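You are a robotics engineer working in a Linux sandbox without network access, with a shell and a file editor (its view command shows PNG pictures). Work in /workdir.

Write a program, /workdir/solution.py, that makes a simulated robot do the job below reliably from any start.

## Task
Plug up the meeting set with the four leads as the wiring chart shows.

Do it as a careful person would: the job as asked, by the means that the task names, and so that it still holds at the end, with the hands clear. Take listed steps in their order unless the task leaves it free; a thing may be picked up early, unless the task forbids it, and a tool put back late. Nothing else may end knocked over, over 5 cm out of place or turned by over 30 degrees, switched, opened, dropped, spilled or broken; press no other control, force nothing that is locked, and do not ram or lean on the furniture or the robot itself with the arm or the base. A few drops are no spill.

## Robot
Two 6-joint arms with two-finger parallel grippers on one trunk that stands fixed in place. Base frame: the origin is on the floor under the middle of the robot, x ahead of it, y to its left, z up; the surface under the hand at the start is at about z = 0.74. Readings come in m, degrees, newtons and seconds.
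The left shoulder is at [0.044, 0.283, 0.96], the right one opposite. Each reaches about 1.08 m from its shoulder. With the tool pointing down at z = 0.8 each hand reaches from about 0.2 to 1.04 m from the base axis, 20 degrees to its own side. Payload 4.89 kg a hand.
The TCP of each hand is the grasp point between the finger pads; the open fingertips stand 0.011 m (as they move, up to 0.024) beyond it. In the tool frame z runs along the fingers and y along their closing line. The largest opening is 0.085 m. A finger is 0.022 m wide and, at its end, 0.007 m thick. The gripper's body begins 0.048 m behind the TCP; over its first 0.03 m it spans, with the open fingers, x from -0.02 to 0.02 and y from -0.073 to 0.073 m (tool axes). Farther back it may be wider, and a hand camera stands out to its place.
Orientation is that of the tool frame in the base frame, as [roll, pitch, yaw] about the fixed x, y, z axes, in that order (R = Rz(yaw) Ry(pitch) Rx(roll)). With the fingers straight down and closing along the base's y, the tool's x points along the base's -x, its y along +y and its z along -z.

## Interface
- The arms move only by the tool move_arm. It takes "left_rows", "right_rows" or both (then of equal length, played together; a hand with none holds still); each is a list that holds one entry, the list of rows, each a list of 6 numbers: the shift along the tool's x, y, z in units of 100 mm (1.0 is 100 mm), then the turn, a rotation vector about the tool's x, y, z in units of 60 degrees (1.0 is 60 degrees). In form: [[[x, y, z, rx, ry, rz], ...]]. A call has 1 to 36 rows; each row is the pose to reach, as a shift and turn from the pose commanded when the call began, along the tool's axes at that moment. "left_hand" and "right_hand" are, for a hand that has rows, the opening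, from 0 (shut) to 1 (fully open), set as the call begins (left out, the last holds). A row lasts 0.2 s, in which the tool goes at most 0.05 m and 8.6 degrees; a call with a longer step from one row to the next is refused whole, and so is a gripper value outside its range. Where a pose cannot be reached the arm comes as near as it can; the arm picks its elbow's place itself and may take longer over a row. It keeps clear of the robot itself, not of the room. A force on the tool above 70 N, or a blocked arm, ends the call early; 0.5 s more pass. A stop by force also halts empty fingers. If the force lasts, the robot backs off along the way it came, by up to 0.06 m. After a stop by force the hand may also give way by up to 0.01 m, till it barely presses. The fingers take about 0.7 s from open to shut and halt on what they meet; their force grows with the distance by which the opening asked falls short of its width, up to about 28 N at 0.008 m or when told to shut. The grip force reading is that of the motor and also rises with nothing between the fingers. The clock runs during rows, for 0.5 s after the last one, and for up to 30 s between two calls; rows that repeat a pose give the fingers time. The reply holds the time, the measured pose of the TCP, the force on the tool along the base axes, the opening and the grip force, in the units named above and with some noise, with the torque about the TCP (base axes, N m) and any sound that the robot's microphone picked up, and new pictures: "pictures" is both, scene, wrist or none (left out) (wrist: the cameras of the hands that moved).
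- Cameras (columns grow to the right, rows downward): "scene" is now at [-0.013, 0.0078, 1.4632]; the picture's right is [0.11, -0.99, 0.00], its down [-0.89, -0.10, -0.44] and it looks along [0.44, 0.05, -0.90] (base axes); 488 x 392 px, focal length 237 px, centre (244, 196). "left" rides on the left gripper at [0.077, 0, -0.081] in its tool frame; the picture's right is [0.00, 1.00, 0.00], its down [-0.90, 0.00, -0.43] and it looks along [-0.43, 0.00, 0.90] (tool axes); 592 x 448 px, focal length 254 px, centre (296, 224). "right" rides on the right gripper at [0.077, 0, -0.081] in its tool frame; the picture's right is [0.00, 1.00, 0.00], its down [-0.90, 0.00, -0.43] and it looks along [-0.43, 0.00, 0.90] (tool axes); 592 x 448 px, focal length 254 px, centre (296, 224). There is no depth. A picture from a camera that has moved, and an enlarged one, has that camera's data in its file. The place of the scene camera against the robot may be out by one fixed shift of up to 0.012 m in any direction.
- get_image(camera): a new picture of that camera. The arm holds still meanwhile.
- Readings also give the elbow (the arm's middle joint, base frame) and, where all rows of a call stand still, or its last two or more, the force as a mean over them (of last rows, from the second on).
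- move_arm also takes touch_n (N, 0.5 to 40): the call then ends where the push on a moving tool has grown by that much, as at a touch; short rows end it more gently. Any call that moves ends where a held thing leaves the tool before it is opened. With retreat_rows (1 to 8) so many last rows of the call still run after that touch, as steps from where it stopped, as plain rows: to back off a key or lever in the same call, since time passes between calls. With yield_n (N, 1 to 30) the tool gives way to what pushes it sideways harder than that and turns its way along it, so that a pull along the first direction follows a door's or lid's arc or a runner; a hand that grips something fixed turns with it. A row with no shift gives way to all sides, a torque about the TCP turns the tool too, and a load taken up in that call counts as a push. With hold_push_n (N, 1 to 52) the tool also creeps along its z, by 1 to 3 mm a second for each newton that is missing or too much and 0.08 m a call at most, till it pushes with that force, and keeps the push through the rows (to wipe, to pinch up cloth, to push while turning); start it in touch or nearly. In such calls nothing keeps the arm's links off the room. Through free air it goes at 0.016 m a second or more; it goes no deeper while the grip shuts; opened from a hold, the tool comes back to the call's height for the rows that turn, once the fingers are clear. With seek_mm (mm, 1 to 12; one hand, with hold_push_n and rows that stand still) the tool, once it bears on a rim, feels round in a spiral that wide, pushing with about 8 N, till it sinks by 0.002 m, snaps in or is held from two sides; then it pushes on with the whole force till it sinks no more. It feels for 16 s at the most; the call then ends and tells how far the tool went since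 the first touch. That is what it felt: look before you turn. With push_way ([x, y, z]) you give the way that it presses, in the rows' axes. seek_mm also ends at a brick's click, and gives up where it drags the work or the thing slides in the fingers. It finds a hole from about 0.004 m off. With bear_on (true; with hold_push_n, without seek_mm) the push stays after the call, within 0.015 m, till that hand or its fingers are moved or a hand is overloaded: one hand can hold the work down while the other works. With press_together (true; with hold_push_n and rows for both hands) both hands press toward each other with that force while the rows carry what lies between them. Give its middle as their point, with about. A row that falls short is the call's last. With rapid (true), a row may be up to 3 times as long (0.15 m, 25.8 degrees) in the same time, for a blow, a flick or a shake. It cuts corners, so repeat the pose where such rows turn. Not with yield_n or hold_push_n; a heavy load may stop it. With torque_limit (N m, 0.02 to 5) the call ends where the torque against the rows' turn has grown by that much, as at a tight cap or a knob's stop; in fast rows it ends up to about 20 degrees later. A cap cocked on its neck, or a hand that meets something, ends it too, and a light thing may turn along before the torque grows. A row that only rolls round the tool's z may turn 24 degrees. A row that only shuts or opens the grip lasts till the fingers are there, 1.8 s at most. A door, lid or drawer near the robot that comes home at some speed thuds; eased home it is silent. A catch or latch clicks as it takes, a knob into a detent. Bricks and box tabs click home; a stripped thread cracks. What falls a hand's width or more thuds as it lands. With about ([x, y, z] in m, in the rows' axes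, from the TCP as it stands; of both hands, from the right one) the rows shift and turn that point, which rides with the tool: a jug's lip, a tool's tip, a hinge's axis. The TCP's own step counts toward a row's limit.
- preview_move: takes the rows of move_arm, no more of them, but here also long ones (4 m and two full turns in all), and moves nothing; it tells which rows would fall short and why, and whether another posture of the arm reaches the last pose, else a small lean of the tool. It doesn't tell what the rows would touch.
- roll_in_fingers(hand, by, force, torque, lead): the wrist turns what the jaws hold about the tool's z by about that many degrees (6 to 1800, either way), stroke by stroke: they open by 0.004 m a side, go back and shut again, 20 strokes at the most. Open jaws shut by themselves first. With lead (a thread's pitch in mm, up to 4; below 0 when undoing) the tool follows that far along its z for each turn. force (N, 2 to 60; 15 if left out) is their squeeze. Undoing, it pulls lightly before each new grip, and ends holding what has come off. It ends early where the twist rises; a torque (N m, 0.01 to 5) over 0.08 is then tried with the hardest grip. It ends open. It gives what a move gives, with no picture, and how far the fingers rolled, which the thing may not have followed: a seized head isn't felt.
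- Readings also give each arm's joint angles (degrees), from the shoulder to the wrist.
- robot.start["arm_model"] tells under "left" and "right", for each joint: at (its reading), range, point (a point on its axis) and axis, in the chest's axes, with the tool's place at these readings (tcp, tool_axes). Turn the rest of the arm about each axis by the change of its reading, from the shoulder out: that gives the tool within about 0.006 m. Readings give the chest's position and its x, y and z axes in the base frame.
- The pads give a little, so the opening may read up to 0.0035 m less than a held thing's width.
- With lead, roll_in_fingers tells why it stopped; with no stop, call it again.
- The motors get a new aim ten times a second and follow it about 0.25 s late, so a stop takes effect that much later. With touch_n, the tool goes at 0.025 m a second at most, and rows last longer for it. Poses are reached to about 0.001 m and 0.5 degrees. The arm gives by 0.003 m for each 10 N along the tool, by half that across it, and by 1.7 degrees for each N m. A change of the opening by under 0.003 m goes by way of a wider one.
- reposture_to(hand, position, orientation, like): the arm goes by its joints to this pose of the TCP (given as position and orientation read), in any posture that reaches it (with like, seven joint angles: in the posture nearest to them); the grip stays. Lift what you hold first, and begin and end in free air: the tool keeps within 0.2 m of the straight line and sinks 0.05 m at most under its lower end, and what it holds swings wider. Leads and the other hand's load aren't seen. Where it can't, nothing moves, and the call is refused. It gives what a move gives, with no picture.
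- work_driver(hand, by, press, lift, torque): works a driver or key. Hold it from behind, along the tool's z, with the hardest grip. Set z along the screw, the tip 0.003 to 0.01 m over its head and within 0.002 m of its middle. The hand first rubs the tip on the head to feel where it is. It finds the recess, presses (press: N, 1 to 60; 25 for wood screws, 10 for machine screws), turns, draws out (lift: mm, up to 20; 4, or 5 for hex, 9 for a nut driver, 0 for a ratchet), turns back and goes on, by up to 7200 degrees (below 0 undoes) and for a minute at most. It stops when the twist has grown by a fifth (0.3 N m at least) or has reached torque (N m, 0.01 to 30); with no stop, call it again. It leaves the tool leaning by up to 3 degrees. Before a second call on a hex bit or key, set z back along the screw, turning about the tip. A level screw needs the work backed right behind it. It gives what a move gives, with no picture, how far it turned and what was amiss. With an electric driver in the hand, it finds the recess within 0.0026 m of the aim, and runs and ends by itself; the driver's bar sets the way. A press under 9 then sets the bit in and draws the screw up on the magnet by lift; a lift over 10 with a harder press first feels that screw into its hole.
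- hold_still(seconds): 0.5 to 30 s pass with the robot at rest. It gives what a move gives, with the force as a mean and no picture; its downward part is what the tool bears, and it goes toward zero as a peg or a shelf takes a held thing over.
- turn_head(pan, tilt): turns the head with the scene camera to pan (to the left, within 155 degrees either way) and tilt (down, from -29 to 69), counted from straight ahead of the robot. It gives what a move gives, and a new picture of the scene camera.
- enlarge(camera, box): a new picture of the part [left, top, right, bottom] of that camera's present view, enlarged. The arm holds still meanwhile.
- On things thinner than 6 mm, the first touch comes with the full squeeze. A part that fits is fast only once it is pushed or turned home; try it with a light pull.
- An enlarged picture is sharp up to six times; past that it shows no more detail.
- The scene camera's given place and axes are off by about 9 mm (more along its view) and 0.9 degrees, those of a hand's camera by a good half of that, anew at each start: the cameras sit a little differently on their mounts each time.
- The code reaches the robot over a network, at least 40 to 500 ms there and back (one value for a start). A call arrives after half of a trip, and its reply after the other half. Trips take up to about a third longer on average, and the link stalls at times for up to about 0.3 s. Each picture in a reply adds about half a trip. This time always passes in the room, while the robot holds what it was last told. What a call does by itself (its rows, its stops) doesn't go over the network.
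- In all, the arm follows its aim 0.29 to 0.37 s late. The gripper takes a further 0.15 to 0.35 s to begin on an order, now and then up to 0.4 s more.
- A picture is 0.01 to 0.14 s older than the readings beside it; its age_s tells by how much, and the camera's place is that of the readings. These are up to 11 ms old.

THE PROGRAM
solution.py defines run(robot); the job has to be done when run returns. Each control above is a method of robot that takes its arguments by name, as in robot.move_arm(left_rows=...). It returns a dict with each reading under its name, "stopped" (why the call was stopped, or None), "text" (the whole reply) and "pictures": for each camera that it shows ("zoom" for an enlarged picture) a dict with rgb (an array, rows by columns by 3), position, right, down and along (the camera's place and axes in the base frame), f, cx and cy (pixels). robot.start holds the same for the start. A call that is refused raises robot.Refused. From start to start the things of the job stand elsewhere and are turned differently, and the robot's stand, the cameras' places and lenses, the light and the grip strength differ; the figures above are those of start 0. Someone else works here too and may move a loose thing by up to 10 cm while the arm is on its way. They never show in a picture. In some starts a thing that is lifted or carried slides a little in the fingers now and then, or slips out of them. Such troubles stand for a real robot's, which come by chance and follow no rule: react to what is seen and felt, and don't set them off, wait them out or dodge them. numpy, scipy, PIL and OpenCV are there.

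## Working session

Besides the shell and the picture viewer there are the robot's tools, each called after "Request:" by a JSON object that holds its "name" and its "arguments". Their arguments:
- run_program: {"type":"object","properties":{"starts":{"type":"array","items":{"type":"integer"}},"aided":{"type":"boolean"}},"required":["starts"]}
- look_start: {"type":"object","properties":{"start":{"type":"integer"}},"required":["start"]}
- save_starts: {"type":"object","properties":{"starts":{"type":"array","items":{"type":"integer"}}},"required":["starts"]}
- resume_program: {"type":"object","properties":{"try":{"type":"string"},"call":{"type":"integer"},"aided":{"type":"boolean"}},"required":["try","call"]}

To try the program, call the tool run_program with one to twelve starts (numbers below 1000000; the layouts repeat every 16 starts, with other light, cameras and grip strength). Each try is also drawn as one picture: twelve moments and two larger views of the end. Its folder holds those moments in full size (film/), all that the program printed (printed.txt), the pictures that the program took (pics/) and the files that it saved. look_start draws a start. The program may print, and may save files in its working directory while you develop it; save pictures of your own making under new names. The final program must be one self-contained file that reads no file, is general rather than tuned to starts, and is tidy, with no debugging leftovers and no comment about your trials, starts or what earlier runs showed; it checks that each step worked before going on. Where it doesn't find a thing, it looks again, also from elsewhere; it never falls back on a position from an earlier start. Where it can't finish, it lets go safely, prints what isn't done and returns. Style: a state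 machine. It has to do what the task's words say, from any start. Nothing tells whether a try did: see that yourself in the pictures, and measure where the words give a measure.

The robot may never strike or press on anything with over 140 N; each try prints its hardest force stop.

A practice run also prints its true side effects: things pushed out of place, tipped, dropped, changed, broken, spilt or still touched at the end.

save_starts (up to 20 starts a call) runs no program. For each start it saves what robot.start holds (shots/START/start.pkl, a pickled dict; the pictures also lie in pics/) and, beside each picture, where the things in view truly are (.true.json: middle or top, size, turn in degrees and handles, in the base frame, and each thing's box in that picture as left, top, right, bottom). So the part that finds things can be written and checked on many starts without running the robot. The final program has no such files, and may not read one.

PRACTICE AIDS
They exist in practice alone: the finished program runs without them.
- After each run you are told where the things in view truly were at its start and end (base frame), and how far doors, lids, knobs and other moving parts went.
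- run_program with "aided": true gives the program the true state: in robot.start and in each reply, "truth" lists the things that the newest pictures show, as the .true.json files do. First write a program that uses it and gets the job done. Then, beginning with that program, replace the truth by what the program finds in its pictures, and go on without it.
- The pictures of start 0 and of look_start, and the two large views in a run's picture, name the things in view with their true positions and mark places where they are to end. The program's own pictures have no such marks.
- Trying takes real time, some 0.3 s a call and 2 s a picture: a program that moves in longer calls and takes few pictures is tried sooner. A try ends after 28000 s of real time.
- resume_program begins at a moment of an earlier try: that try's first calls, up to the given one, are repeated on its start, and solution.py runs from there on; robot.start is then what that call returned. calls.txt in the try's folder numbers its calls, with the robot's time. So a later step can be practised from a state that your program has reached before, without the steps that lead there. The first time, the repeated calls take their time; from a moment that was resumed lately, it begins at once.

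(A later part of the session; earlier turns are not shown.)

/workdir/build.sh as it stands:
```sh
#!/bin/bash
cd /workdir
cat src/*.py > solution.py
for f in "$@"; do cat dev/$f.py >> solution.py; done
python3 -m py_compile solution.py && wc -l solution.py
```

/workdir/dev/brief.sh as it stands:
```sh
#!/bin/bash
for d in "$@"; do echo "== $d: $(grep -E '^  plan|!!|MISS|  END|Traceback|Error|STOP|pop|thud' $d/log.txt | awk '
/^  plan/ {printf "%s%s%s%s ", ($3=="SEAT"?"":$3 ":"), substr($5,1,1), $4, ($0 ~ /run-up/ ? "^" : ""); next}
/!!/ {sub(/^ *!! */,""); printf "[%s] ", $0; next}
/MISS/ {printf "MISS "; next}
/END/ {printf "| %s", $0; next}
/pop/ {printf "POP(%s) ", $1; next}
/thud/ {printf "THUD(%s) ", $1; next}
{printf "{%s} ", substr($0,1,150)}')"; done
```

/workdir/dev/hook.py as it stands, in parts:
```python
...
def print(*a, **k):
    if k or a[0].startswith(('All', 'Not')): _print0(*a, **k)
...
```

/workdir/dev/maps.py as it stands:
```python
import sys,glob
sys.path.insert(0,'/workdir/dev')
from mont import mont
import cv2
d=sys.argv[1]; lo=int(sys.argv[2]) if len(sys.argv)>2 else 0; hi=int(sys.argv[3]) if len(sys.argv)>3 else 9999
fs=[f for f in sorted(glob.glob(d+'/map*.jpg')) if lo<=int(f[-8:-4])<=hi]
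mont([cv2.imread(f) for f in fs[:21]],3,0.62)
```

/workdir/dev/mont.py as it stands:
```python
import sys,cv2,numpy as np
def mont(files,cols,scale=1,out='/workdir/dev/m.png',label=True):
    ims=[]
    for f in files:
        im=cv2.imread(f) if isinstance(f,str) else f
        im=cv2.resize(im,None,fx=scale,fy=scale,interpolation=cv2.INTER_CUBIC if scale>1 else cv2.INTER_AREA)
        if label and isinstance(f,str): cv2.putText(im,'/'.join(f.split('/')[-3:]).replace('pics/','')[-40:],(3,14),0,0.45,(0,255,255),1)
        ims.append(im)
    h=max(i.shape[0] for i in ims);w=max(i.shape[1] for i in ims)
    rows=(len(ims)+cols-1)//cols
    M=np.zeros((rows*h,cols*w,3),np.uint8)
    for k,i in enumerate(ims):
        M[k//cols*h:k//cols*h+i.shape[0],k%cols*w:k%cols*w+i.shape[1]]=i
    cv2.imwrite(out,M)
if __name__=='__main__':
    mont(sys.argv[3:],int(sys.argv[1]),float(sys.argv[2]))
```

```bash
cd /workdir && cat dev/hook.py dev/t_order.py; cp -r src dev/src_v28; ./build.sh hook
```

```text
# ======== development hook
import time as _time, traceback as _tb, pickle as _pk
np.set_printoptions(suppress=True, linewidth=200, precision=4)
_LOG = None
_J = {}
def log(*a):
    global _LOG
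    if _LOG is None: _LOG = open('log.txt', 'w')
    print(*a, file=_LOG, flush=True)
_print0 = print
def print(*a, **k):
    if k or a[0].startswith(('All', 'Not')): _print0(*a, **k)
def _pl(p, row=None):
    if p is None: return 'None'
    row = row or _J['job'].row
    return '%s %s %s' % (p.colour, np.round(row.to_local(p.place) * 1000, 1), np.round(p.angles, 1))
def _save(view, tag, draw=None):
    im = np.ascontiguousarray(view.rgb[:, :, ::-1])
    if draw: draw(im)
    cv2.imwrite('v%04d_%s.jpg' % (_J['job'].rig.robot.n, tag), im, [cv2.IMWRITE_JPEG_QUALITY, 88])
_fit0 = fit_plug
def fit_plug(view, guess, spread, *a, **k):
    p, sh = _fit0(view, guess, spread, *a, **k)
    c = (p.place - guess.place) @ guess.axes
    log('      fit %s share %.2f  change %s %s' % (_pl(p), sh, np.round(c * 1000, 1), np.round(Rotation.from_matrix(guess.axes.T @ p.axes).as_rotvec(degrees=True), 1)))
    def draw(im):
        for u, v in view.project(p.to_base(outline_of(p, view, k.get('held', False))[0]))[::2]: cv2.circle(im, (int(u), int(v)), 1, (255, 0, 255), -1)
        cv2.putText(im, '%d %s %.2f' % (_J['job'].rig.robot.n, _J['state'], sh), (4, 24), 0, 0.8, (0, 255, 255), 2)
    if _J['state'] != 'look_closely' or 0.2 < sh < 0.8: _save(view, _J['state'], draw)
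    return p, sh
_ms0 = measure_socket
def measure_socket(view, row, near, *a, **k):
    r = _ms0(view, row, near, *a, **k)
    if _J['state'] == 'align': log('      socket', r and (np.round((r[0] - near) @ row.axes * 1000, 1), np.round(r[1] * 1000, 1)))
    return r
def _map_image(job):
    d = job.desk; tm = d.map
    im = np.zeros(tm.points.shape[:2] + (3,), np.uint8); best = np.zeros(im.shape[:2])
    for v in tm.views:
        px = v.project(tm.points); m = v.margin(px)
        im[m > best] = v.sample(v.rgb, px)[m > best]; best = np.maximum(best, m)
    im = np.ascontiguousarray(im[::-1, ::-1, ::-1])
    def P(p):
        c = (d.row.to_local(p)[:2] - tm.low) / tm.STEP
        return int(im.shape[1] - 1 - c[1]), int(im.shape[0] - 1 - c[0])
    for e in d.ends:
        if e.plug: cv2.arrowedLine(im, P(e.plug.place), P(e.plug.along(0.035)), (255, 255, 255), 1)
    pl = job.plan
    if pl and pl.work is Work.SEAT and pl.end.colour in d.leads:
        nx = d.forecast.seated(d.leads[pl.end.colour], pl.end.socket)
        for p in nx.cable: cv2.circle(im, P(p), 1, (255, 255, 255), -1)
        for k in nx.loose: cv2.circle(im, P(nx.plugs[k].place), 7, (255, 255, 255), 1)
    if pl:
        if pl.work is Work.FREE:
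            e = pl.end
            for p in tm.cable_from(e.partner or e.plug): cv2.circle(im, P(p), 1, (255, 0, 255), -1)
            cv2.arrowedLine(im, P(pl.grip.place), P(pl.path[-1].place), (255, 0, 255), 2, tipLength=0.1)
        else: cv2.arrowedLine(im, P(pl.end.plug.place), P(pl.goal.place), (255, 0, 255), 2, tipLength=0.1)
    cv2.putText(im, '%d %s %s' % (job.rig.robot.n, pl.work.name if pl else '-', pl.hand[0] if pl else ''), (4, im.shape[0] - 10), 0, 1.0, (0, 255, 255), 2)
    cv2.imwrite('map%04d.jpg' % job.rig.robot.n, im, [cv2.IMWRITE_JPEG_QUALITY, 88])
class _Spy:
    def __init__(self, robot):
        self.r = robot; self.n = 0; self.t = 0; self.truth = robot.start.get('truth')
    def __getattr__(self, name):
        f = getattr(self.r, name)
        if not callable(f) or name == 'Refused': return f
        def g(**k):
            rep = f(**k); self.n += 1; self.t = rep.get('t', self.t)
            if name == 'move_arm':
                s = '    #%d t%.1f' % (self.n, self.t)
                for h in HANDS:
                    if h + '_rows' in k:
                        P = np.array(rep[h + '_position']); row = _J['job'].rows.get(h) or _J['job'].row
                        s += ' %s n%d %s %s F%s w%.1f g%.0f' % (h[0], len(k[h + '_rows'][0]), np.round((row.to_local(P) if row else P) * 1000, 1), rep[h + '_orientation'], np.round(rep.get(h + '_mean force', rep[h + '_ft_force']), 1), rep[h + '_gripper_width'] * 1000, rep[h + '_finger_force'])
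                s += ' ' + ' '.join('%s=%.2f' % (a, b) for a, b in k.items() if not a.endswith('_rows') and a != 'pictures')
                for l in rep['text'].splitlines():
                    if l.startswith('heard') or 'reach' in l or 'seek' in l or 'felt' in l: s += ' | ' + l[:200]
                if rep['stopped']: s += ' | ' + ('touch' if 'as was asked' in rep['stopped'] else 'STOP ' + rep['stopped'][:130])
                log(s)
            elif name == 'preview_move':
                log('    #%d preview %s' % (self.n, rep['text'][:160].replace('\n', ' ') if 'fall short' in rep['text'] else 'ok'))
            else:
                log('    #%d %s %s' % (self.n, name, k.get('camera', '')), *[l for l in rep['text'].splitlines() if l.startswith('heard')])
            if rep.get('truth') and name == 'enlarge' and _J['job'].plan:
                j = _J['job']
                for x in rep['truth']:
                    if x['name'] == j.plan.end.colour + ' plug':
                        log('      truth', np.round(j.row.to_local(x['centre']) * 1000), 'yaw', wrap(x['yaw'] + 90), 'tilt', x['tilt'], x['foot_top_z'])
            return rep
        return g
def _wrap(name):
    f = getattr(Job, name)
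    def g(self):
        _J['state'] = name
        t = _time.process_time(); log('%s (t=%.0f)' % (name.upper(), self.rig.robot.t))
        if name == 'choose':
            log('  seated', sorted(self.desk.seated))
            for e in self.desk.ends: log('  end', e.socket, _pl(e.plug))
            log('  costs', [(round(float(c), 1), ''.join(map(str, o))) for c, o in self.desk.orders()[:4]], [a[0] + '<' + b[0] for a, b in self.desk.pile], 'taking', {e.socket: round(self.desk.taking_cost(e), 1) for e in self.desk.ends if e.plug})
            d = self.desk; _pk.dump(([(v.picture, self.rig.fault[c]) for v, c in zip(d.map.views, HANDS if self.looked_closely else ('scene', 'scene'))], (d.row.origin, d.row.yaw), d.wiring, d.seated, d.setbacks, dict(d.moves)), open('desk%04d.pkl' % self.rig.robot.n, 'wb'))
        try: r = f(self)
        except Trouble as e:
            log('  !! ', name, e)
            if name == 'choose': _map_image(self)
            raise
        if name == 'choose':
            p = self.plan
            if p: log('  plan #%d' % self.rig.robot.n, p.work.name, p.end.socket, _pl(p.end.plug), p.hand, p.lean, 'yaw %.0f' % p.grip.yaw, 'run-up %.3f' % p.run_up if p.run_up else '')
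            _map_image(self)
        if name == 'push' and r is State.RELEASE:
            pl = self.held_plug(); h = plug_at(self.socket_row, self.plan.end.socket, pl.colour)
            log('  HOME', self.plan.end.socket, pl.colour, 'misses', self.plan.misses, np.round((pl.along(0.02) - h.along(0.02)) * 1000, 1))
        if name == 'push' and r is State.ALIGN: log('  MISS', self.plan.end.socket)
        if name == 'calibrate':
            for h in self.rows: log('  ', h, self.rows[h], self.rig.fault[h])
        if name == 'finish': log('  END', self.desk and sorted(self.desk.seated), 'rounds', self.rounds, 'troubles', self.troubles, 'calls', self.rig.robot.n, 't %.0f' % self.rig.robot.t)
        if _time.process_time() - t > 4: log('  cpu %.1f' % (_time.process_time() - t))
        return r
    setattr(Job, name, g)
for _s in State: _wrap(_s.name.lower())
def run(robot):
    job = _J['job'] = Job(_Spy(robot))
    try: job.run()
    except Exception: log(_tb.format_exc()); raise
exec(open('/workdir/dev/lib.py').read())
def story(desk):
    """play the forecast forward, with asides"""
    t=time.time(); plans=desk.easy_plans(); t=time.time()-t
    F=desk.forecast; state=(frozenset(desk.leads.values()),desk.pile); txt=''; extra=[]
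    o=desk.orders()
    if not plans: return 'none',state,[],t
    p=plans[0]; first=p.end.socket; total=0
    if p.work is Work.SET_ASIDE:
        lead=desk.leads[p.end.colour]
        cable,_=bent_cable(p.end.partner,p.goal.place,p.end.outward)
        after=Lead(lead.colour,lead.plugs|{first:p.goal},lead.loose,cable[::-p.end.outward],0.008)
        c,*state=F.step(*state,first,lead,after); txt+='A%s%d:%.1f'%(lead.colour[0],first,c); extra.append((p.end.plug.place,p.goal.place)); total=c+0.5+7*np.linalg.norm(p.goal.place-p.end.plug.place)
        seq=F.orders(*state)[0][1]
    else: seq=[s for c,s in o if s[0]==first][0]
    for k in seq:
        lead=[l for l in state[0] if k in l.loose][0]
        c,*state=F.step(*state,k,lead,F.seated(lead,k)); c+=F.own_cost(lead,k); txt+=' %s%d:%.1f'%(lead.colour[0],k,c); total+=c
    return '%.1f/%.1f %s'%(total,o[0][0],txt),state,extra,t
def pic(desk,label):
    txt,state,extra,t=story(desk); tm=desk.map
    print(label,txt,'|',[a[0]+'<'+b[0] for a,b in desk.pile],'%.1fs'%t)
    im=tint_image(tm)
    def P(p):
        c = (desk.row.to_local(p)[:2] - tm.low) / tm.STEP
        return int(im.shape[1] - 1 - c[1]), int(im.shape[0] - 1 - c[0])
    for l in state[0]:
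        for p in l.cable: cv2.circle(im,P(p),1,(200,200,200),-1)
    for a,b in extra: cv2.arrowedLine(im,P(a),P(b),(255,0,255),2)
    cv2.putText(im,'%s: %s'%(label,txt),(4,im.shape[0]-10),0,0.66,(255,255,255),2)
    return im
if __name__=='__main__':
    from multiprocessing import Pool
    fs=sys.argv[1:] or [sorted(glob.glob(glob.glob('/workdir/runs/01[56]_start%d'%n)[0]+'/desk*.pkl'))[0] for n in range(16)]
    def one(f): return pic(desk_of(f),f.split('start')[-1].replace('/desk0','#').replace('.pkl',''))
    mont([one(f) for f in fs],3,0.62)
1732 solution.py
```

Request:
{"name": "run_program", "arguments": {"starts": [40,41,42,43,44,45,46,47], "aided": true}}

```text
start 40: the program ran to its end; ended at 459 s after 213 calls; force stops 0; side effects: none; picture: runs/028_start40/film.png
truly, at the start (base frame, m): blue lead middle [0.463, -0.183, 0.744]; blue plug middle [0.551, -0.121, 0.746], turned -76.0 degrees; blue plug middle [0.573, -0.208, 0.746], turned -76.0 degrees; yellow lead middle [0.426, 0.11, 0.743]; yellow plug middle [0.505, 0.188, 0.745], turned -69.0 degrees; yellow plug middle [0.537, 0.104, 0.745], turned -69.0 degrees; red lead middle [0.457, -0.289, 0.743]; red plug middle [0.568, -0.298, 0.745], turned -119.0 degrees; red plug middle [0.525, -0.377, 0.745], turned -119.0 degrees; green lead middle [0.371, -0.098, 0.743]; green plug middle [0.472, -0.053, 0.746], turned -90.0 degrees; green plug middle [0.473, -0.143, 0.746], turned -90.0 degrees; grey travel mouse middle [0.66, -0.545, 0.751], turned -82.0 degrees; blue mailer left back ear middle [0.582, -0.629, 0.741], turned to 0.0 degrees (shut 90.0, open 0.0); blue mailer left inner wall middle [0.493, -0.551, 0.741], turned to 0.0 degrees (shut 90.0, open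 0.0); blue mailer left wall top middle [0.493, -0.585, 0.741], turned to 0.0 degrees (shut 90.0, open 0.0)
truly, at the end (base frame, m): blue lead middle [0.496, 0.052, 0.759]; blue plug middle [0.586, 0.15, 0.772], turned -90.0 degrees; blue plug middle [0.586, -0.052, 0.773], turned -90.0 degrees; yellow lead middle [0.488, -0.026, 0.756]; yellow plug middle [0.584, -0.101, 0.772], turned -90.0 degrees; red lead middle [0.487, -0.214, 0.757]; red plug middle [0.585, -0.149, 0.772], turned -90.0 degrees; red plug middle [0.585, -0.28, 0.772], turned -90.0 degrees; green lead middle [0.494, -0.294, 0.76]; green plug middle [0.584, -0.197, 0.772], turned -90.0 degrees; green plug middle [0.585, -0.393, 0.772], turned -90.0 degrees; blue mailer front wall middle [0.403, -0.75, 0.741], turned to 0.0 degrees (shut 90.0, open 0.0); blue mailer left front ear middle [0.404, -0.629, 0.741], turned to -0.0 degrees (shut 90.0, open 0.0); blue mailer right front ear middle [0.404, -0.871, 0.741], turned to -0.0 degrees (shut 90.0, open 0.0); blue mailer middle [0.493, -0.75, 0.741], turned -90.0 degrees; blue mailer left outer wall middle [0.493, -0.62, 0.741], turned to -0.0 degrees (shut 90.0, open 0.0)
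truly, parts that move: blue mailer left back ear turns from 90 (shut) to 0 (open) degrees: 0 at the start, 0 to 0 on the way, 0 at the end; blue mailer left inner wall turns from 90 (shut) to 0 (open) degrees: 0 at the start, 0 to 0 on the way, 0 at the end; blue mailer left wall top turns from 90 (shut) to 0 (open) degrees: 0 at the start, 0 to 0 on the way, 0 at the end; blue mailer front wall turns from 90 (shut) to 0 (open) degrees: 0 at the start, 0 to 0 on the way, 0 at the end; blue mailer left front ear turns from 90 (shut) to 0 (open) degrees: -0 at the start, -0 to -0 on the way, -0 at the end; blue mailer right front ear turns from 90 (shut) to 0 (open) degrees: -0 at the start, -0 to -0 on the way, -0 at the end; blue mailer left outer wall turns from 90 (shut) to 0 (open) degrees: -0 at the start, -0 to -0 on the way, -0 at the end
All eight plugs are home.

start 41: the program ran to its end; ended at 1274 s after 571 calls; force stops 0; side effects: none; picture: runs/028_start41/film.png
truly, at the start (base frame, m): blue lead middle [0.333, -0.098, 0.744]; blue plug middle [0.443, -0.075, 0.747], turned -101.0 degrees; blue plug middle [0.424, -0.163, 0.746], turned -102.0 degrees; yellow lead middle [0.383, 0.19, 0.743]; yellow plug middle [0.492, 0.168, 0.745], turned -125.0 degrees; yellow plug middle [0.439, 0.095, 0.745], turned -125.0 degrees; red lead middle [0.387, -0.348, 0.743]; red plug middle [0.481, -0.289, 0.745], turned -82.0 degrees; red plug middle [0.494, -0.378, 0.745], turned -82.0 degrees; green lead middle [0.408, -0.069, 0.743]; green plug middle [0.493, 0.002, 0.746], turned -74.0 degrees; green plug middle [0.518, -0.084, 0.746], turned -74.0 degrees; grey travel mouse middle [0.61, -0.495, 0.751], turned -82.0 degrees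; blue mailer left inner wall middle [0.443, -0.501, 0.741], turned to 0.0 degrees (shut 90.0, open 0.0); blue mailer left back ear middle [0.532, -0.579, 0.741], turned to 0.0 degrees (shut 90.0, open 0.0); blue mailer left lid wing middle [0.623, -0.59, 0.741], turned to 0.0 degrees (shut 90.0, open 0.0)
truly, at the end (base frame, m): blue lead middle [0.448, 0.101, 0.756]; blue plug middle [0.536, 0.2, 0.772], turned -90.0 degrees; blue plug middle [0.537, -0.003, 0.772], turned -90.0 degrees; yellow lead middle [0.438, 0.022, 0.757]; yellow plug middle [0.535, -0.051, 0.772], turned -90.0 degrees; red lead middle [0.439, -0.156, 0.767]; red plug middle [0.535, -0.099, 0.772], turned 90.0 degrees; red plug middle [0.535, -0.23, 0.772], turned -90.0 degrees; green lead middle [0.444, -0.245, 0.756]; green plug middle [0.534, -0.147, 0.772], turned -90.0 degrees; green plug middle [0.534, -0.343, 0.772], turned -90.0 degrees; blue mailer front wall middle [0.352, -0.7, 0.741], turned to 0.0 degrees (shut 90.0, open 0.0); blue mailer left front ear middle [0.353, -0.579, 0.741], turned to -0.0 degrees (shut 90.0, open 0.0); blue mailer right front ear middle [0.353, -0.821, 0.741], turned to -0.0 degrees (shut 90.0, open 0.0); blue mailer middle [0.443, -0.7, 0.741], turned -90.0 degrees; blue mailer left outer wall middle [0.443, -0.57, 0.741], turned to -0.0 degrees (shut 90.0, open 0.0)
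truly, parts that move: blue mailer left inner wall turns from 90 (shut) to 0 (open) degrees: 0 at the start, 0 to 0 on the way, 0 at the end; blue mailer left back ear turns from 90 (shut) to 0 (open) degrees: 0 at the start, 0 to 0 on the way, 0 at the end; blue mailer left lid wing turns from 90 (shut) to 0 (open) degrees: 0 at the start, 0 to 0 on the way, 0 at the end; blue mailer front wall turns from 90 (shut) to 0 (open) degrees: 0 at the start, 0 to 0 on the way, 0 at the end; blue mailer left front ear turns from 90 (shut) to 0 (open) degrees: -0 at the start, -0 to -0 on the way, -0 at the end; blue mailer left outer wall turns from 90 (shut) to 0 (open) degrees: -0 at the start, -0 to -0 on the way, -0 at the end; blue mailer left wall top turns from 90 (shut) to 0 (open) degrees: 0 at the start, 0 to 0 on the way, 0 at the end; blue mailer back wall turns from 90 (shut) to 0 (open) degrees: -0 at the start, -0 to -0 on the way, -0 at the end
All eight plugs are home.

start 42: the program ran to its end; ended at 408 s after 200 calls; force stops 0; side effects: none; picture: runs/028_start42/film.png
truly, at the start (base frame, m): blue lead middle [0.453, -0.032, 0.743]; blue plug middle [0.553, 0.02, 0.746], turned -86.0 degrees; blue plug middle [0.559, -0.07, 0.746], turned -86.0 degrees; yellow lead middle [0.377, 0.062, 0.743]; yellow plug middle [0.448, 0.146, 0.745], turned -64.0 degrees; yellow plug middle [0.488, 0.065, 0.745], turned -64.0 degrees; red lead middle [0.322, -0.215, 0.741]; red plug middle [0.433, -0.209, 0.745], turned -111.0 degrees; red plug middle [0.401, -0.293, 0.745], turned -111.0 degrees; green lead middle [0.469, -0.267, 0.748]; green plug middle [0.529, -0.172, 0.746], turned -59.0 degrees; green plug middle [0.576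, -0.249, 0.746], turned -59.0 degrees; grey travel mouse middle [0.66, -0.545, 0.751], turned -82.0 degrees; blue mailer left inner wall middle [0.493, -0.551, 0.741], turned to 0.0 degrees (shut 90.0, open 0.0); blue mailer left wall top middle [0.493, -0.585, 0.741], turned to 0.0 degrees (shut 90.0, open 0.0); blue mailer left back ear middle [0.582, -0.629, 0.741], turned to 0.0 degrees (shut 90.0, open 0.0)
truly, at the end (base frame, m): blue lead middle [0.496, 0.049, 0.757]; blue plug middle [0.586, 0.15, 0.772], turned -90.0 degrees; blue plug middle [0.587, -0.053, 0.772], turned -90.0 degrees; yellow lead middle [0.488, -0.028, 0.757]; yellow plug middle [0.584, 0.045, 0.772], turned -90.0 degrees; yellow plug middle [0.585, -0.101, 0.772], turned -90.0 degrees; red lead middle [0.486, -0.215, 0.76]; red plug middle [0.585, -0.149, 0.772], turned -90.0 degrees; red plug middle [0.585, -0.28, 0.772], turned -90.0 degrees; green lead middle [0.494, -0.297, 0.758]; green plug middle [0.584, -0.197, 0.772], turned -89.0 degrees; green plug middle [0.585, -0.392, 0.772], turned -90.0 degrees; blue mailer front wall middle [0.403, -0.75, 0.741], turned to 0.0 degrees (shut 90.0, open 0.0); blue mailer left front ear middle [0.404, -0.629, 0.741], turned to -0.0 degrees (shut 90.0, open 0.0); blue mailer right front ear middle [0.404, -0.871, 0.741], turned to -0.0 degrees (shut 90.0, open 0.0); blue mailer middle [0.493, -0.75, 0.741], turned -90.0 degrees
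truly, parts that move: blue mailer left inner wall turns from 90 (shut) to 0 (open) degrees: 0 at the start, 0 to 0 on the way, 0 at the end; blue mailer left wall top turns from 90 (shut) to 0 (open) degrees: 0 at the start, 0 to 0 on the way, 0 at the end; blue mailer left back ear turns from 90 (shut) to 0 (open) degrees: 0 at the start, 0 to 0 on the way, 0 at the end; blue mailer front wall turns from 90 (shut) to 0 (open) degrees: 0 at the start, 0 to 0 on the way, 0 at the end; blue mailer left front ear turns from 90 (shut) to 0 (open) degrees: -0 at the start, -0 to -0 on the way, -0 at the end; blue mailer right front ear turns from 90 (shut) to 0 (open) degrees: -0 at the start, -0 to -0 on the way, -0 at the end; blue mailer left outer wall turns from 90 (shut) to 0 (open) degrees: -0 at the start, -0 to -0 on the way, -0 at the end
All eight plugs are home.

start 43: the program ran to its end; ended at 864 s after 420 calls; force stops 0; side effects: none; picture: runs/028_start43/film.png
truly, at the start (base frame, m): blue lead middle [0.35, -0.011, 0.743]; blue plug middle [0.451, 0.038, 0.746], turned -87.0 degrees; blue plug middle [0.456, -0.051, 0.746], turned -88.0 degrees; yellow lead middle [0.319, 0.139, 0.743]; yellow plug middle [0.416, 0.191, 0.745], turned -86.0 degrees; yellow plug middle [0.423, 0.101, 0.745], turned -86.0 degrees; red lead middle [0.315, -0.158, 0.743]; red plug middle [0.426, -0.163, 0.745], turned -116.0 degrees; red plug middle [0.385, -0.243, 0.745], turned -116.0 degrees; green lead middle [0.287, -0.034, 0.744]; green plug middle [0.392, -0.002, 0.746], turned -99.0 degrees; green plug middle [0.382, -0.094, 0.746], turned -97.0 degrees; grey travel mouse middle [0.56, -0.495, 0.751], turned -82.0 degrees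; blue mailer left inner wall middle [0.393, -0.501, 0.741], turned to 0.0 degrees (shut 90.0, open 0.0); blue mailer left back ear middle [0.482, -0.579, 0.741], turned to 0.0 degrees (shut 90.0, open 0.0); blue mailer left wall top middle [0.393, -0.535, 0.741], turned to 0.0 degrees (shut 90.0, open 0.0)
truly, at the end (base frame, m): blue lead middle [0.396, 0.091, 0.761]; blue plug middle [0.486, 0.2, 0.772], turned -89.0 degrees; blue plug middle [0.487, -0.003, 0.772], turned -90.0 degrees; yellow lead middle [0.396, 0.045, 0.759]; yellow plug middle [0.484, 0.095, 0.772], turned -90.0 degrees; yellow plug middle [0.485, -0.051, 0.772], turned -90.0 degrees; red lead middle [0.395, -0.192, 0.759]; red plug middle [0.485, -0.099, 0.772], turned -90.0 degrees; red plug middle [0.485, -0.23, 0.772], turned -90.0 degrees; green lead middle [0.396, -0.236, 0.762]; green plug middle [0.484, -0.147, 0.771], turned -90.0 degrees; green plug middle [0.485, -0.343, 0.772], turned -91.0 degrees; blue mailer front wall middle [0.303, -0.7, 0.741], turned to 0.0 degrees (shut 90.0, open 0.0); blue mailer middle [0.393, -0.7, 0.741], turned -90.0 degrees; blue mailer left front ear middle [0.304, -0.579, 0.741], turned to -0.0 degrees (shut 90.0, open 0.0); blue mailer right front ear middle [0.304, -0.821, 0.741], turned to -0.0 degrees (shut 90.0, open 0.0)
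truly, parts that move: blue mailer left inner wall turns from 90 (shut) to 0 (open) degrees: 0 at the start, 0 to 0 on the way, 0 at the end; blue mailer left back ear turns from 90 (shut) to 0 (open) degrees: 0 at the start, 0 to 0 on the way, 0 at the end; blue mailer left wall top turns from 90 (shut) to 0 (open) degrees: 0 at the start, 0 to 0 on the way, 0 at the end; blue mailer front wall turns from 90 (shut) to 0 (open) degrees: 0 at the start, 0 to 0 on the way, 0 at the end; blue mailer left front ear turns from 90 (shut) to 0 (open) degrees: -0 at the start, -0 to -0 on the way, -0 at the end; blue mailer left outer wall turns from 90 (shut) to 0 (open) degrees: -0 at the start, -0 to -0 on the way, -0 at the end; blue mailer back wall turns from 90 (shut) to 0 (open) degrees: -0 at the start, -0 to -0 on the way, -0 at the end; blue mailer right front ear turns from 90 (shut) to 0 (open) degrees: -0 at the start, -0 to -0 on the way, -0 at the end
All eight plugs are home.

start 44: the program ran to its end; ended at 513 s after 246 calls; force stops 0; side effects: none; picture: runs/028_start44/film.png
truly, at the start (base frame, m): blue lead middle [0.35, 0.017, 0.743]; blue plug middle [0.457, 0.051, 0.746], turned -95.0 degrees; blue plug middle [0.448, -0.038, 0.746], turned -95.0 degrees; yellow lead middle [0.228, 0.083, 0.742]; yellow plug middle [0.337, 0.104, 0.745], turned -103.0 degrees; yellow plug middle [0.316, 0.016, 0.746], turned -103.0 degrees; red lead middle [0.362, -0.263, 0.743]; red plug middle [0.47, -0.289, 0.745], turned -125.0 degrees; red plug middle [0.415, -0.36, 0.745], turned -127.0 degrees; green lead middle [0.359, -0.191, 0.745]; green plug middle [0.415, -0.097, 0.746], turned -56.0 degrees; green plug middle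 [0.469, -0.171, 0.746], turned -57.0 degrees; wiring chart middle [0.764, -0.168, 0.873], turned -90.0 degrees; grey travel mouse middle [0.56, -0.495, 0.751], turned -82.0 degrees; blue mailer left lid wing middle [0.573, -0.59, 0.741], turned to 0.0 degrees (shut 90.0, open 0.0); leaflet middle [0.819, -0.7, 0.873], turned -90.0 degrees
truly, at the end (base frame, m): blue lead middle [0.395, 0.098, 0.758]; blue plug middle [0.486, 0.2, 0.772], turned -90.0 degrees; blue plug middle [0.486, -0.003, 0.772], turned -90.0 degrees; yellow lead middle [0.389, 0.026, 0.756]; yellow plug middle [0.484, 0.095, 0.772], turned -90.0 degrees; yellow plug middle [0.485, -0.051, 0.772], turned -90.0 degrees; red lead middle [0.397, -0.192, 0.762]; red plug middle [0.485, -0.099, 0.772], turned -90.0 degrees; red plug middle [0.484, -0.23, 0.772], turned -90.0 degrees; green lead middle [0.395, -0.239, 0.757]; green plug middle [0.484, -0.147, 0.772], turned -89.0 degrees; green plug middle [0.484, -0.343, 0.772], turned -91.0 degrees; blue mailer front wall middle [0.302, -0.7, 0.741], turned to 0.0 degrees (shut 90.0, open 0.0); blue mailer left front ear middle [0.303, -0.579, 0.741], turned to -0.0 degrees (shut 90.0, open 0.0); blue mailer middle [0.393, -0.7, 0.741], turned -90.0 degrees; blue mailer right front ear middle [0.303, -0.821, 0.741], turned to -0.0 degrees (shut 90.0, open 0.0)
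truly, parts that move: blue mailer left lid wing turns from 90 (shut) to 0 (open) degrees: 0 at the start, 0 to 0 on the way, 0 at the end; blue mailer front wall turns from 90 (shut) to 0 (open) degrees: 0 at the start, 0 to 0 on the way, 0 at the end; blue mailer right front ear turns from 90 (shut) to 0 (open) degrees: -0 at the start, -0 to -0 on the way, -0 at the end; blue mailer left outer wall turns from 90 (shut) to 0 (open) degrees: -0 at the start, -0 to -0 on the way, -0 at the end; blue mailer left wall top turns from 90 (shut) to 0 (open) degrees: 0 at the start, 0 to 0 on the way, 0 at the end; blue mailer back wall turns from 90 (shut) to 0 (open) degrees: -0 at the start, -0 to -0 on the way, -0 at the end; blue mailer left inner wall turns from 90 (shut) to 0 (open) degrees: 0 at the start, 0 to 0 on the way, 0 at the end; blue mailer left back ear turns from 90 (shut) to 0 (open) degrees: 0 at the start, 0 to 0 on the way, 0 at the end
All eight plugs are home.

start 45: the program ran to its end; ended at 481 s after 215 calls; force stops 0; side effects: none; picture: runs/028_start45/film.png
truly, at the start (base frame, m): blue lead middle [0.381, 0.052, 0.743]; blue plug middle [0.485, 0.095, 0.746], turned -91.0 degrees; blue plug middle [0.483, 0.005, 0.746], turned -91.0 degrees; yellow lead middle [0.369, 0.208, 0.743]; yellow plug middle [0.467, 0.258, 0.745], turned -87.0 degrees; yellow plug middle [0.472, 0.168, 0.745], turned -87.0 degrees; red lead middle [0.309, -0.21, 0.743]; red plug middle [0.421, -0.213, 0.746], turned -113.0 degrees; red plug middle [0.382, -0.293, 0.745], turned -115.0 degrees; green lead middle [0.417, -0.147, 0.743]; green plug middle [0.494, -0.067, 0.746], turned -68.0 degrees; green plug middle [0.529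, -0.15, 0.746], turned -69.0 degrees; grey travel mouse middle [0.61, -0.445, 0.751], turned -82.0 degrees; wiring chart middle [0.82, -0.095, 0.873], turned -92.0 degrees; blue mailer left lid wing middle [0.623, -0.539, 0.741], turned to 0.0 degrees (shut 90.0, open 0.0); blue mailer left back ear middle [0.532, -0.529, 0.741], turned to 0.0 degrees (shut 90.0, open 0.0)
truly, at the end (base frame, m): blue lead middle [0.445, 0.147, 0.76]; blue plug middle [0.536, 0.25, 0.772], turned -90.0 degrees; blue plug middle [0.536, 0.047, 0.772], turned -90.0 degrees; yellow lead middle [0.438, 0.072, 0.757]; yellow plug middle [0.534, 0.145, 0.772], turned -90.0 degrees; yellow plug middle [0.534, -0.001, 0.772], turned -90.0 degrees; red lead middle [0.437, -0.115, 0.758]; red plug middle [0.534, -0.049, 0.772], turned -90.0 degrees; red plug middle [0.534, -0.18, 0.772], turned -90.0 degrees; green lead middle [0.444, -0.194, 0.758]; green plug middle [0.534, -0.097, 0.772], turned -90.0 degrees; green plug middle [0.534, -0.293, 0.772], turned -90.0 degrees; blue mailer front wall middle [0.353, -0.65, 0.741], turned to 0.0 degrees (shut 90.0, open 0.0); blue mailer right front ear middle [0.354, -0.771, 0.741], turned to -0.0 degrees (shut 90.0, open 0.0); blue mailer middle [0.443, -0.65, 0.741], turned -90.0 degrees; blue mailer left front ear middle [0.354, -0.529, 0.741], turned to -0.0 degrees (shut 90.0, open 0.0)
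truly, parts that move: blue mailer left lid wing turns from 90 (shut) to 0 (open) degrees: 0 at the start, 0 to 0 on the way, 0 at the end; blue mailer left back ear turns from 90 (shut) to 0 (open) degrees: 0 at the start, 0 to 0 on the way, 0 at the end; blue mailer front wall turns from 90 (shut) to 0 (open) degrees: 0 at the start, 0 to 0 on the way, 0 at the end; blue mailer left front ear turns from 90 (shut) to 0 (open) degrees: -0 at the start, -0 to -0 on the way, -0 at the end; blue mailer left outer wall turns from 90 (shut) to 0 (open) degrees: -0 at the start, -0 to -0 on the way, -0 at the end; blue mailer back wall turns from 90 (shut) to 0 (open) degrees: -0 at the start, -0 to -0 on the way, -0 at the end; blue mailer left wall top turns from 90 (shut) to 0 (open) degrees: 0 at the start, 0 to 0 on the way, 0 at the end; blue mailer left inner wall turns from 90 (shut) to 0 (open) degrees: 0 at the start, 0 to 0 on the way, 0 at the end
All eight plugs are home.

start 46: the program ran to its end; ended at 501 s after 221 calls; force stops 0; side effects: none; picture: runs/028_start46/film.png
truly, at the start (base frame, m): blue lead middle [0.403, 0.121, 0.744]; blue plug middle [0.508, 0.159, 0.746], turned -94.0 degrees; blue plug middle [0.503, 0.07, 0.746], turned -93.0 degrees; yellow lead middle [0.362, 0.169, 0.743]; yellow plug middle [0.468, 0.199, 0.745], turned -97.0 degrees; yellow plug middle [0.456, 0.11, 0.745], turned -99.0 degrees; red lead middle [0.403, -0.154, 0.743]; red plug middle [0.5, -0.09, 0.745], turned -89.0 degrees; red plug middle [0.502, -0.18, 0.745], turned -89.0 degrees; green lead middle [0.329, -0.042, 0.743]; green plug middle [0.433, -0.005, 0.746], turned -94.0 degrees; green plug middle [0.427, -0.094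, 0.746], turned -94.0 degrees; grey travel mouse middle [0.61, -0.395, 0.751], turned -82.0 degrees; blue mailer left inner wall middle [0.443, -0.401, 0.741], turned to 0.0 degrees (shut 90.0, open 0.0); blue mailer left lid wing middle [0.623, -0.49, 0.741], turned to 0.0 degrees (shut 90.0, open 0.0); blue mailer left back ear middle [0.532, -0.479, 0.741], turned to 0.0 degrees (shut 90.0, open 0.0)
truly, at the end (base frame, m): blue lead middle [0.446, 0.198, 0.756]; blue plug middle [0.537, 0.3, 0.772], turned -90.0 degrees; blue plug middle [0.537, 0.097, 0.772], turned -90.0 degrees; yellow lead middle [0.438, 0.122, 0.757]; yellow plug middle [0.534, 0.195, 0.772], turned -90.0 degrees; yellow plug middle [0.534, 0.049, 0.772], turned -91.0 degrees; red lead middle [0.438, -0.077, 0.756]; red plug middle [0.534, 0.001, 0.772], turned -90.0 degrees; red plug middle [0.533, -0.13, 0.771], turned -90.0 degrees; green lead middle [0.444, -0.145, 0.757]; green plug middle [0.534, -0.047, 0.772], turned -90.0 degrees; green plug middle [0.534, -0.243, 0.772], turned -90.0 degrees; blue mailer right front ear middle [0.353, -0.721, 0.741], turned to -0.0 degrees (shut 90.0, open 0.0); blue mailer front wall middle [0.352, -0.6, 0.741], turned to 0.0 degrees (shut 90.0, open 0.0); blue mailer right outer wall middle [0.443, -0.73, 0.741], turned to -0.0 degrees (shut 90.0, open 0.0); blue mailer right wall top middle [0.443, -0.765, 0.741], turned to 0.0 degrees (shut 90.0, open 0.0)
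truly, parts that move: blue mailer left inner wall turns from 90 (shut) to 0 (open) degrees: 0 at the start, 0 to 0 on the way, 0 at the end; blue mailer left lid wing turns from 90 (shut) to 0 (open) degrees: 0 at the start, 0 to 0 on the way, 0 at the end; blue mailer left back ear turns from 90 (shut) to 0 (open) degrees: 0 at the start, 0 to 0 on the way, 0 at the end; blue mailer front wall turns from 90 (shut) to 0 (open) degrees: 0 at the start, 0 to 0 on the way, 0 at the end; blue mailer right outer wall turns from 90 (shut) to 0 (open) degrees: -0 at the start, -0 to -0 on the way, -0 at the end; blue mailer left front ear turns from 90 (shut) to 0 (open) degrees: -0 at the start, -0 to -0 on the way, -0 at the end; blue mailer back wall turns from 90 (shut) to 0 (open) degrees: -0 at the start, -0 to -0 on the way, -0 at the end; blue mailer left outer wall turns from 90 (shut) to 0 (open) degrees: -0 at the start, -0 to -0 on the way, -0 at the end
All eight plugs are home.

start 47: the program ran to its end; ended at 535 s after 250 calls; force stops 0; side effects: none; picture: runs/028_start47/film.png
truly, at the start (base frame, m): blue lead middle [0.35, -0.006, 0.743]; blue plug middle [0.453, 0.038, 0.746], turned -90.0 degrees; blue plug middle [0.452, -0.052, 0.746], turned -90.0 degrees; yellow lead middle [0.286, 0.175, 0.743]; yellow plug middle [0.395, 0.162, 0.745], turned -121.0 degrees; yellow plug middle [0.349, 0.084, 0.745], turned -121.0 degrees; red lead middle [0.271, -0.343, 0.743]; red plug middle [0.368, -0.29, 0.745], turned -86.0 degrees; red plug middle [0.375, -0.38, 0.745], turned -86.0 degrees; green lead middle [0.319, -0.147, 0.743]; green plug middle [0.429, -0.147, 0.746], turned -114.0 degrees; green plug middle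 [0.393, -0.23, 0.746], turned -114.0 degrees; grey travel mouse middle [0.56, -0.545, 0.751], turned -82.0 degrees; blue mailer left lid wing middle [0.573, -0.639, 0.741], turned to 0.0 degrees (shut 90.0, open 0.0); blue mailer left back ear middle [0.482, -0.629, 0.741], turned to 0.0 degrees (shut 90.0, open 0.0); blue mailer left inner wall middle [0.393, -0.551, 0.741], turned to 0.0 degrees (shut 90.0, open 0.0)
truly, at the end (base frame, m): blue lead middle [0.396, 0.048, 0.755]; blue plug middle [0.486, 0.15, 0.772], turned -90.0 degrees; blue plug middle [0.487, -0.053, 0.772], turned -90.0 degrees; yellow lead middle [0.388, -0.028, 0.757]; yellow plug middle [0.485, 0.045, 0.772], turned -90.0 degrees; yellow plug middle [0.484, -0.101, 0.772], turned -90.0 degrees; red lead middle [0.387, -0.214, 0.757]; red plug middle [0.485, -0.149, 0.772], turned -90.0 degrees; red plug middle [0.485, -0.28, 0.772], turned -90.0 degrees; green lead middle [0.394, -0.294, 0.76]; green plug middle [0.485, -0.197, 0.772], turned -90.0 degrees; green plug middle [0.485, -0.392, 0.772], turned -90.0 degrees; blue mailer front wall middle [0.303, -0.75, 0.741], turned to 0.0 degrees (shut 90.0, open 0.0); blue mailer left front ear middle [0.304, -0.629, 0.741], turned to -0.0 degrees (shut 90.0, open 0.0); blue mailer middle [0.393, -0.75, 0.741], turned -90.0 degrees; blue mailer left outer wall middle [0.393, -0.62, 0.741], turned to -0.0 degrees (shut 90.0, open 0.0)
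truly, parts that move: blue mailer left lid wing turns from 90 (shut) to 0 (open) degrees: 0 at the start, 0 to 0 on the way, 0 at the end; blue mailer left back ear turns from 90 (shut) to 0 (open) degrees: 0 at the start, 0 to 0 on the way, 0 at the end; blue mailer left inner wall turns from 90 (shut) to 0 (open) degrees: 0 at the start, 0 to 0 on the way, 0 at the end; blue mailer left outer wall turns from 90 (shut) to 0 (open) degrees: -0 at the start, -0 to -0 on the way, -0 at the end; blue mailer left wall top turns from 90 (shut) to 0 (open) degrees: 0 at the start, 0 to 0 on the way, 0 at the end; blue mailer front wall turns from 90 (shut) to 0 (open) degrees: 0 at the start, 0 to 0 on the way, 0 at the end; blue mailer left front ear turns from 90 (shut) to 0 (open) degrees: -0 at the start, -0 to -0 on the way, -0 at the end
All eight plugs are home.
```

```bash
cd /workdir && dev/brief.sh runs/028_start4*
```

```text
== runs/028_start40: b0 SET_ASIDE:r6 g7 b2 MISS r4 r6 y3 y1 g5 |   END [0, 1, 2, 3, 4, 5, 6, 7] rounds 9 troubles 0 calls 213 t 459
== runs/028_start41: SET_ASIDE:g7 g5 SET_ASIDE:r6 SET_ASIDE:r4 g7 y3 y1 r6 r4^ [inspect the plug lies on its side] r4^ [inspect the plug lies on its side] FREE:b0 b0 POP(#219) [align the plug does not sit in the fingers as it should] g5 r4 [grasp the fingers shut to 19.9 mm] r4 b0 b2 FREE:N6 [choose no loose end can be taken] [choose no loose end can be taken] [choose no loose end can be taken] [choose no loose end can be taken] [choose no loose end can be taken] [choose no loose end can be taken] [choose no loose end can be taken] [choose no loose end can be taken] [choose no loose end can be taken] [choose no loose end can be taken] FREE:r6 r6^ |   END [0, 1, 2, 3, 4, 5, 6, 7] rounds 20 troubles 14 calls 571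 t 1274
== runs/028_start42: SET_ASIDE:y3 b0 b2 g7 [inspect the plug cannot be taken as it lies] y3 y1 g5 g7 r6 r4 |   END [0, 1, 2, 3, 4, 5, 6, 7] rounds 10 troubles 1 calls 200 t 408
== runs/028_start43: SET_ASIDE:r4 g5 SET_ASIDE:y1 b0 b2 r6 [align the plug has moved too far in the fingers] g7 [inspect the plug lies on its side] g7 [inspect the plug lies on its side] r6 y3^ y1 r4^ [inspect the plug does not show clearly] g7 [inspect the plug lies on its side] g7 [inspect the plug lies on its side] r4^ [inspect another lead is in the fingers' way] FREE:g7 r4 g7 [inspect the arm fell short] FREE:g7 g7 [inspect another lead is in the fingers' way] g7 [inspect another lead is in the fingers' way] FREE:g7 g7 |   END [0, 1, 2, 3, 4, 5, 6, 7] rounds 23 troubles 10 calls 420 t 864
== runs/028_start44: SET_ASIDE:y1 SET_ASIDE:r6 [survey the arm fell short] g7 g5 b0 SET_ASIDE:b2 b2 r4 r6 y1^ y3 |   END [0, 1, 2, 3, 4, 5, 6, 7] rounds 11 troubles 1 calls 246 t 513
== runs/028_start45: g7 [inspect the plug cannot be taken as it lies] y3 y1 SET_ASIDE:g5 r4 g7 g5 r6 b0 b2 |   END [0, 1, 2, 3, 4, 5, 6, 7] rounds 10 troubles 1 calls 215 t 481
== runs/028_start46: SET_ASIDE:b2 y3 b0 g5 r4 r6 y1 g7^ FREE:b2 b2^ |   END [0, 1, 2, 3, 4, 5, 6, 7] rounds 10 troubles 0 calls 221 t 501
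== runs/028_start47: SET_ASIDE:y3 SET_ASIDE:g5 r4 [inspect the plug cannot be taken as it lies] b2 b0 y3 g5 r4 SET_ASIDE:r6 g7 r6^ y1 |   END [0, 1, 2, 3, 4, 5, 6, 7] rounds 12 troubles 1 calls 250 t 535
```

```bash
cd /workdir && python3 dev/maps.py runs/028_start41; ls runs/028_start41/map*.jpg | wc -l
```

```text
45
```

```bash
cd /workdir && cat dev/maps.py; python3 dev/maps.py runs/028_start41 0 360; python3 -c "
from PIL import Image; print(Image.open('dev/m.png').size)"
```

```text
import sys,glob
sys.path.insert(0,'/workdir/dev')
from mont import mont
import cv2
d=sys.argv[1]; lo=int(sys.argv[2]) if len(sys.argv)>2 else 0; hi=int(sys.argv[3]) if len(sys.argv)>3 else 9999
fs=[f for f in sorted(glob.glob(d+'/map*.jpg')) if lo<=int(f[-8:-4])<=hi]
mont([cv2.imread(f) for f in fs[:21]],3,0.62)
(1563, 1652)
```

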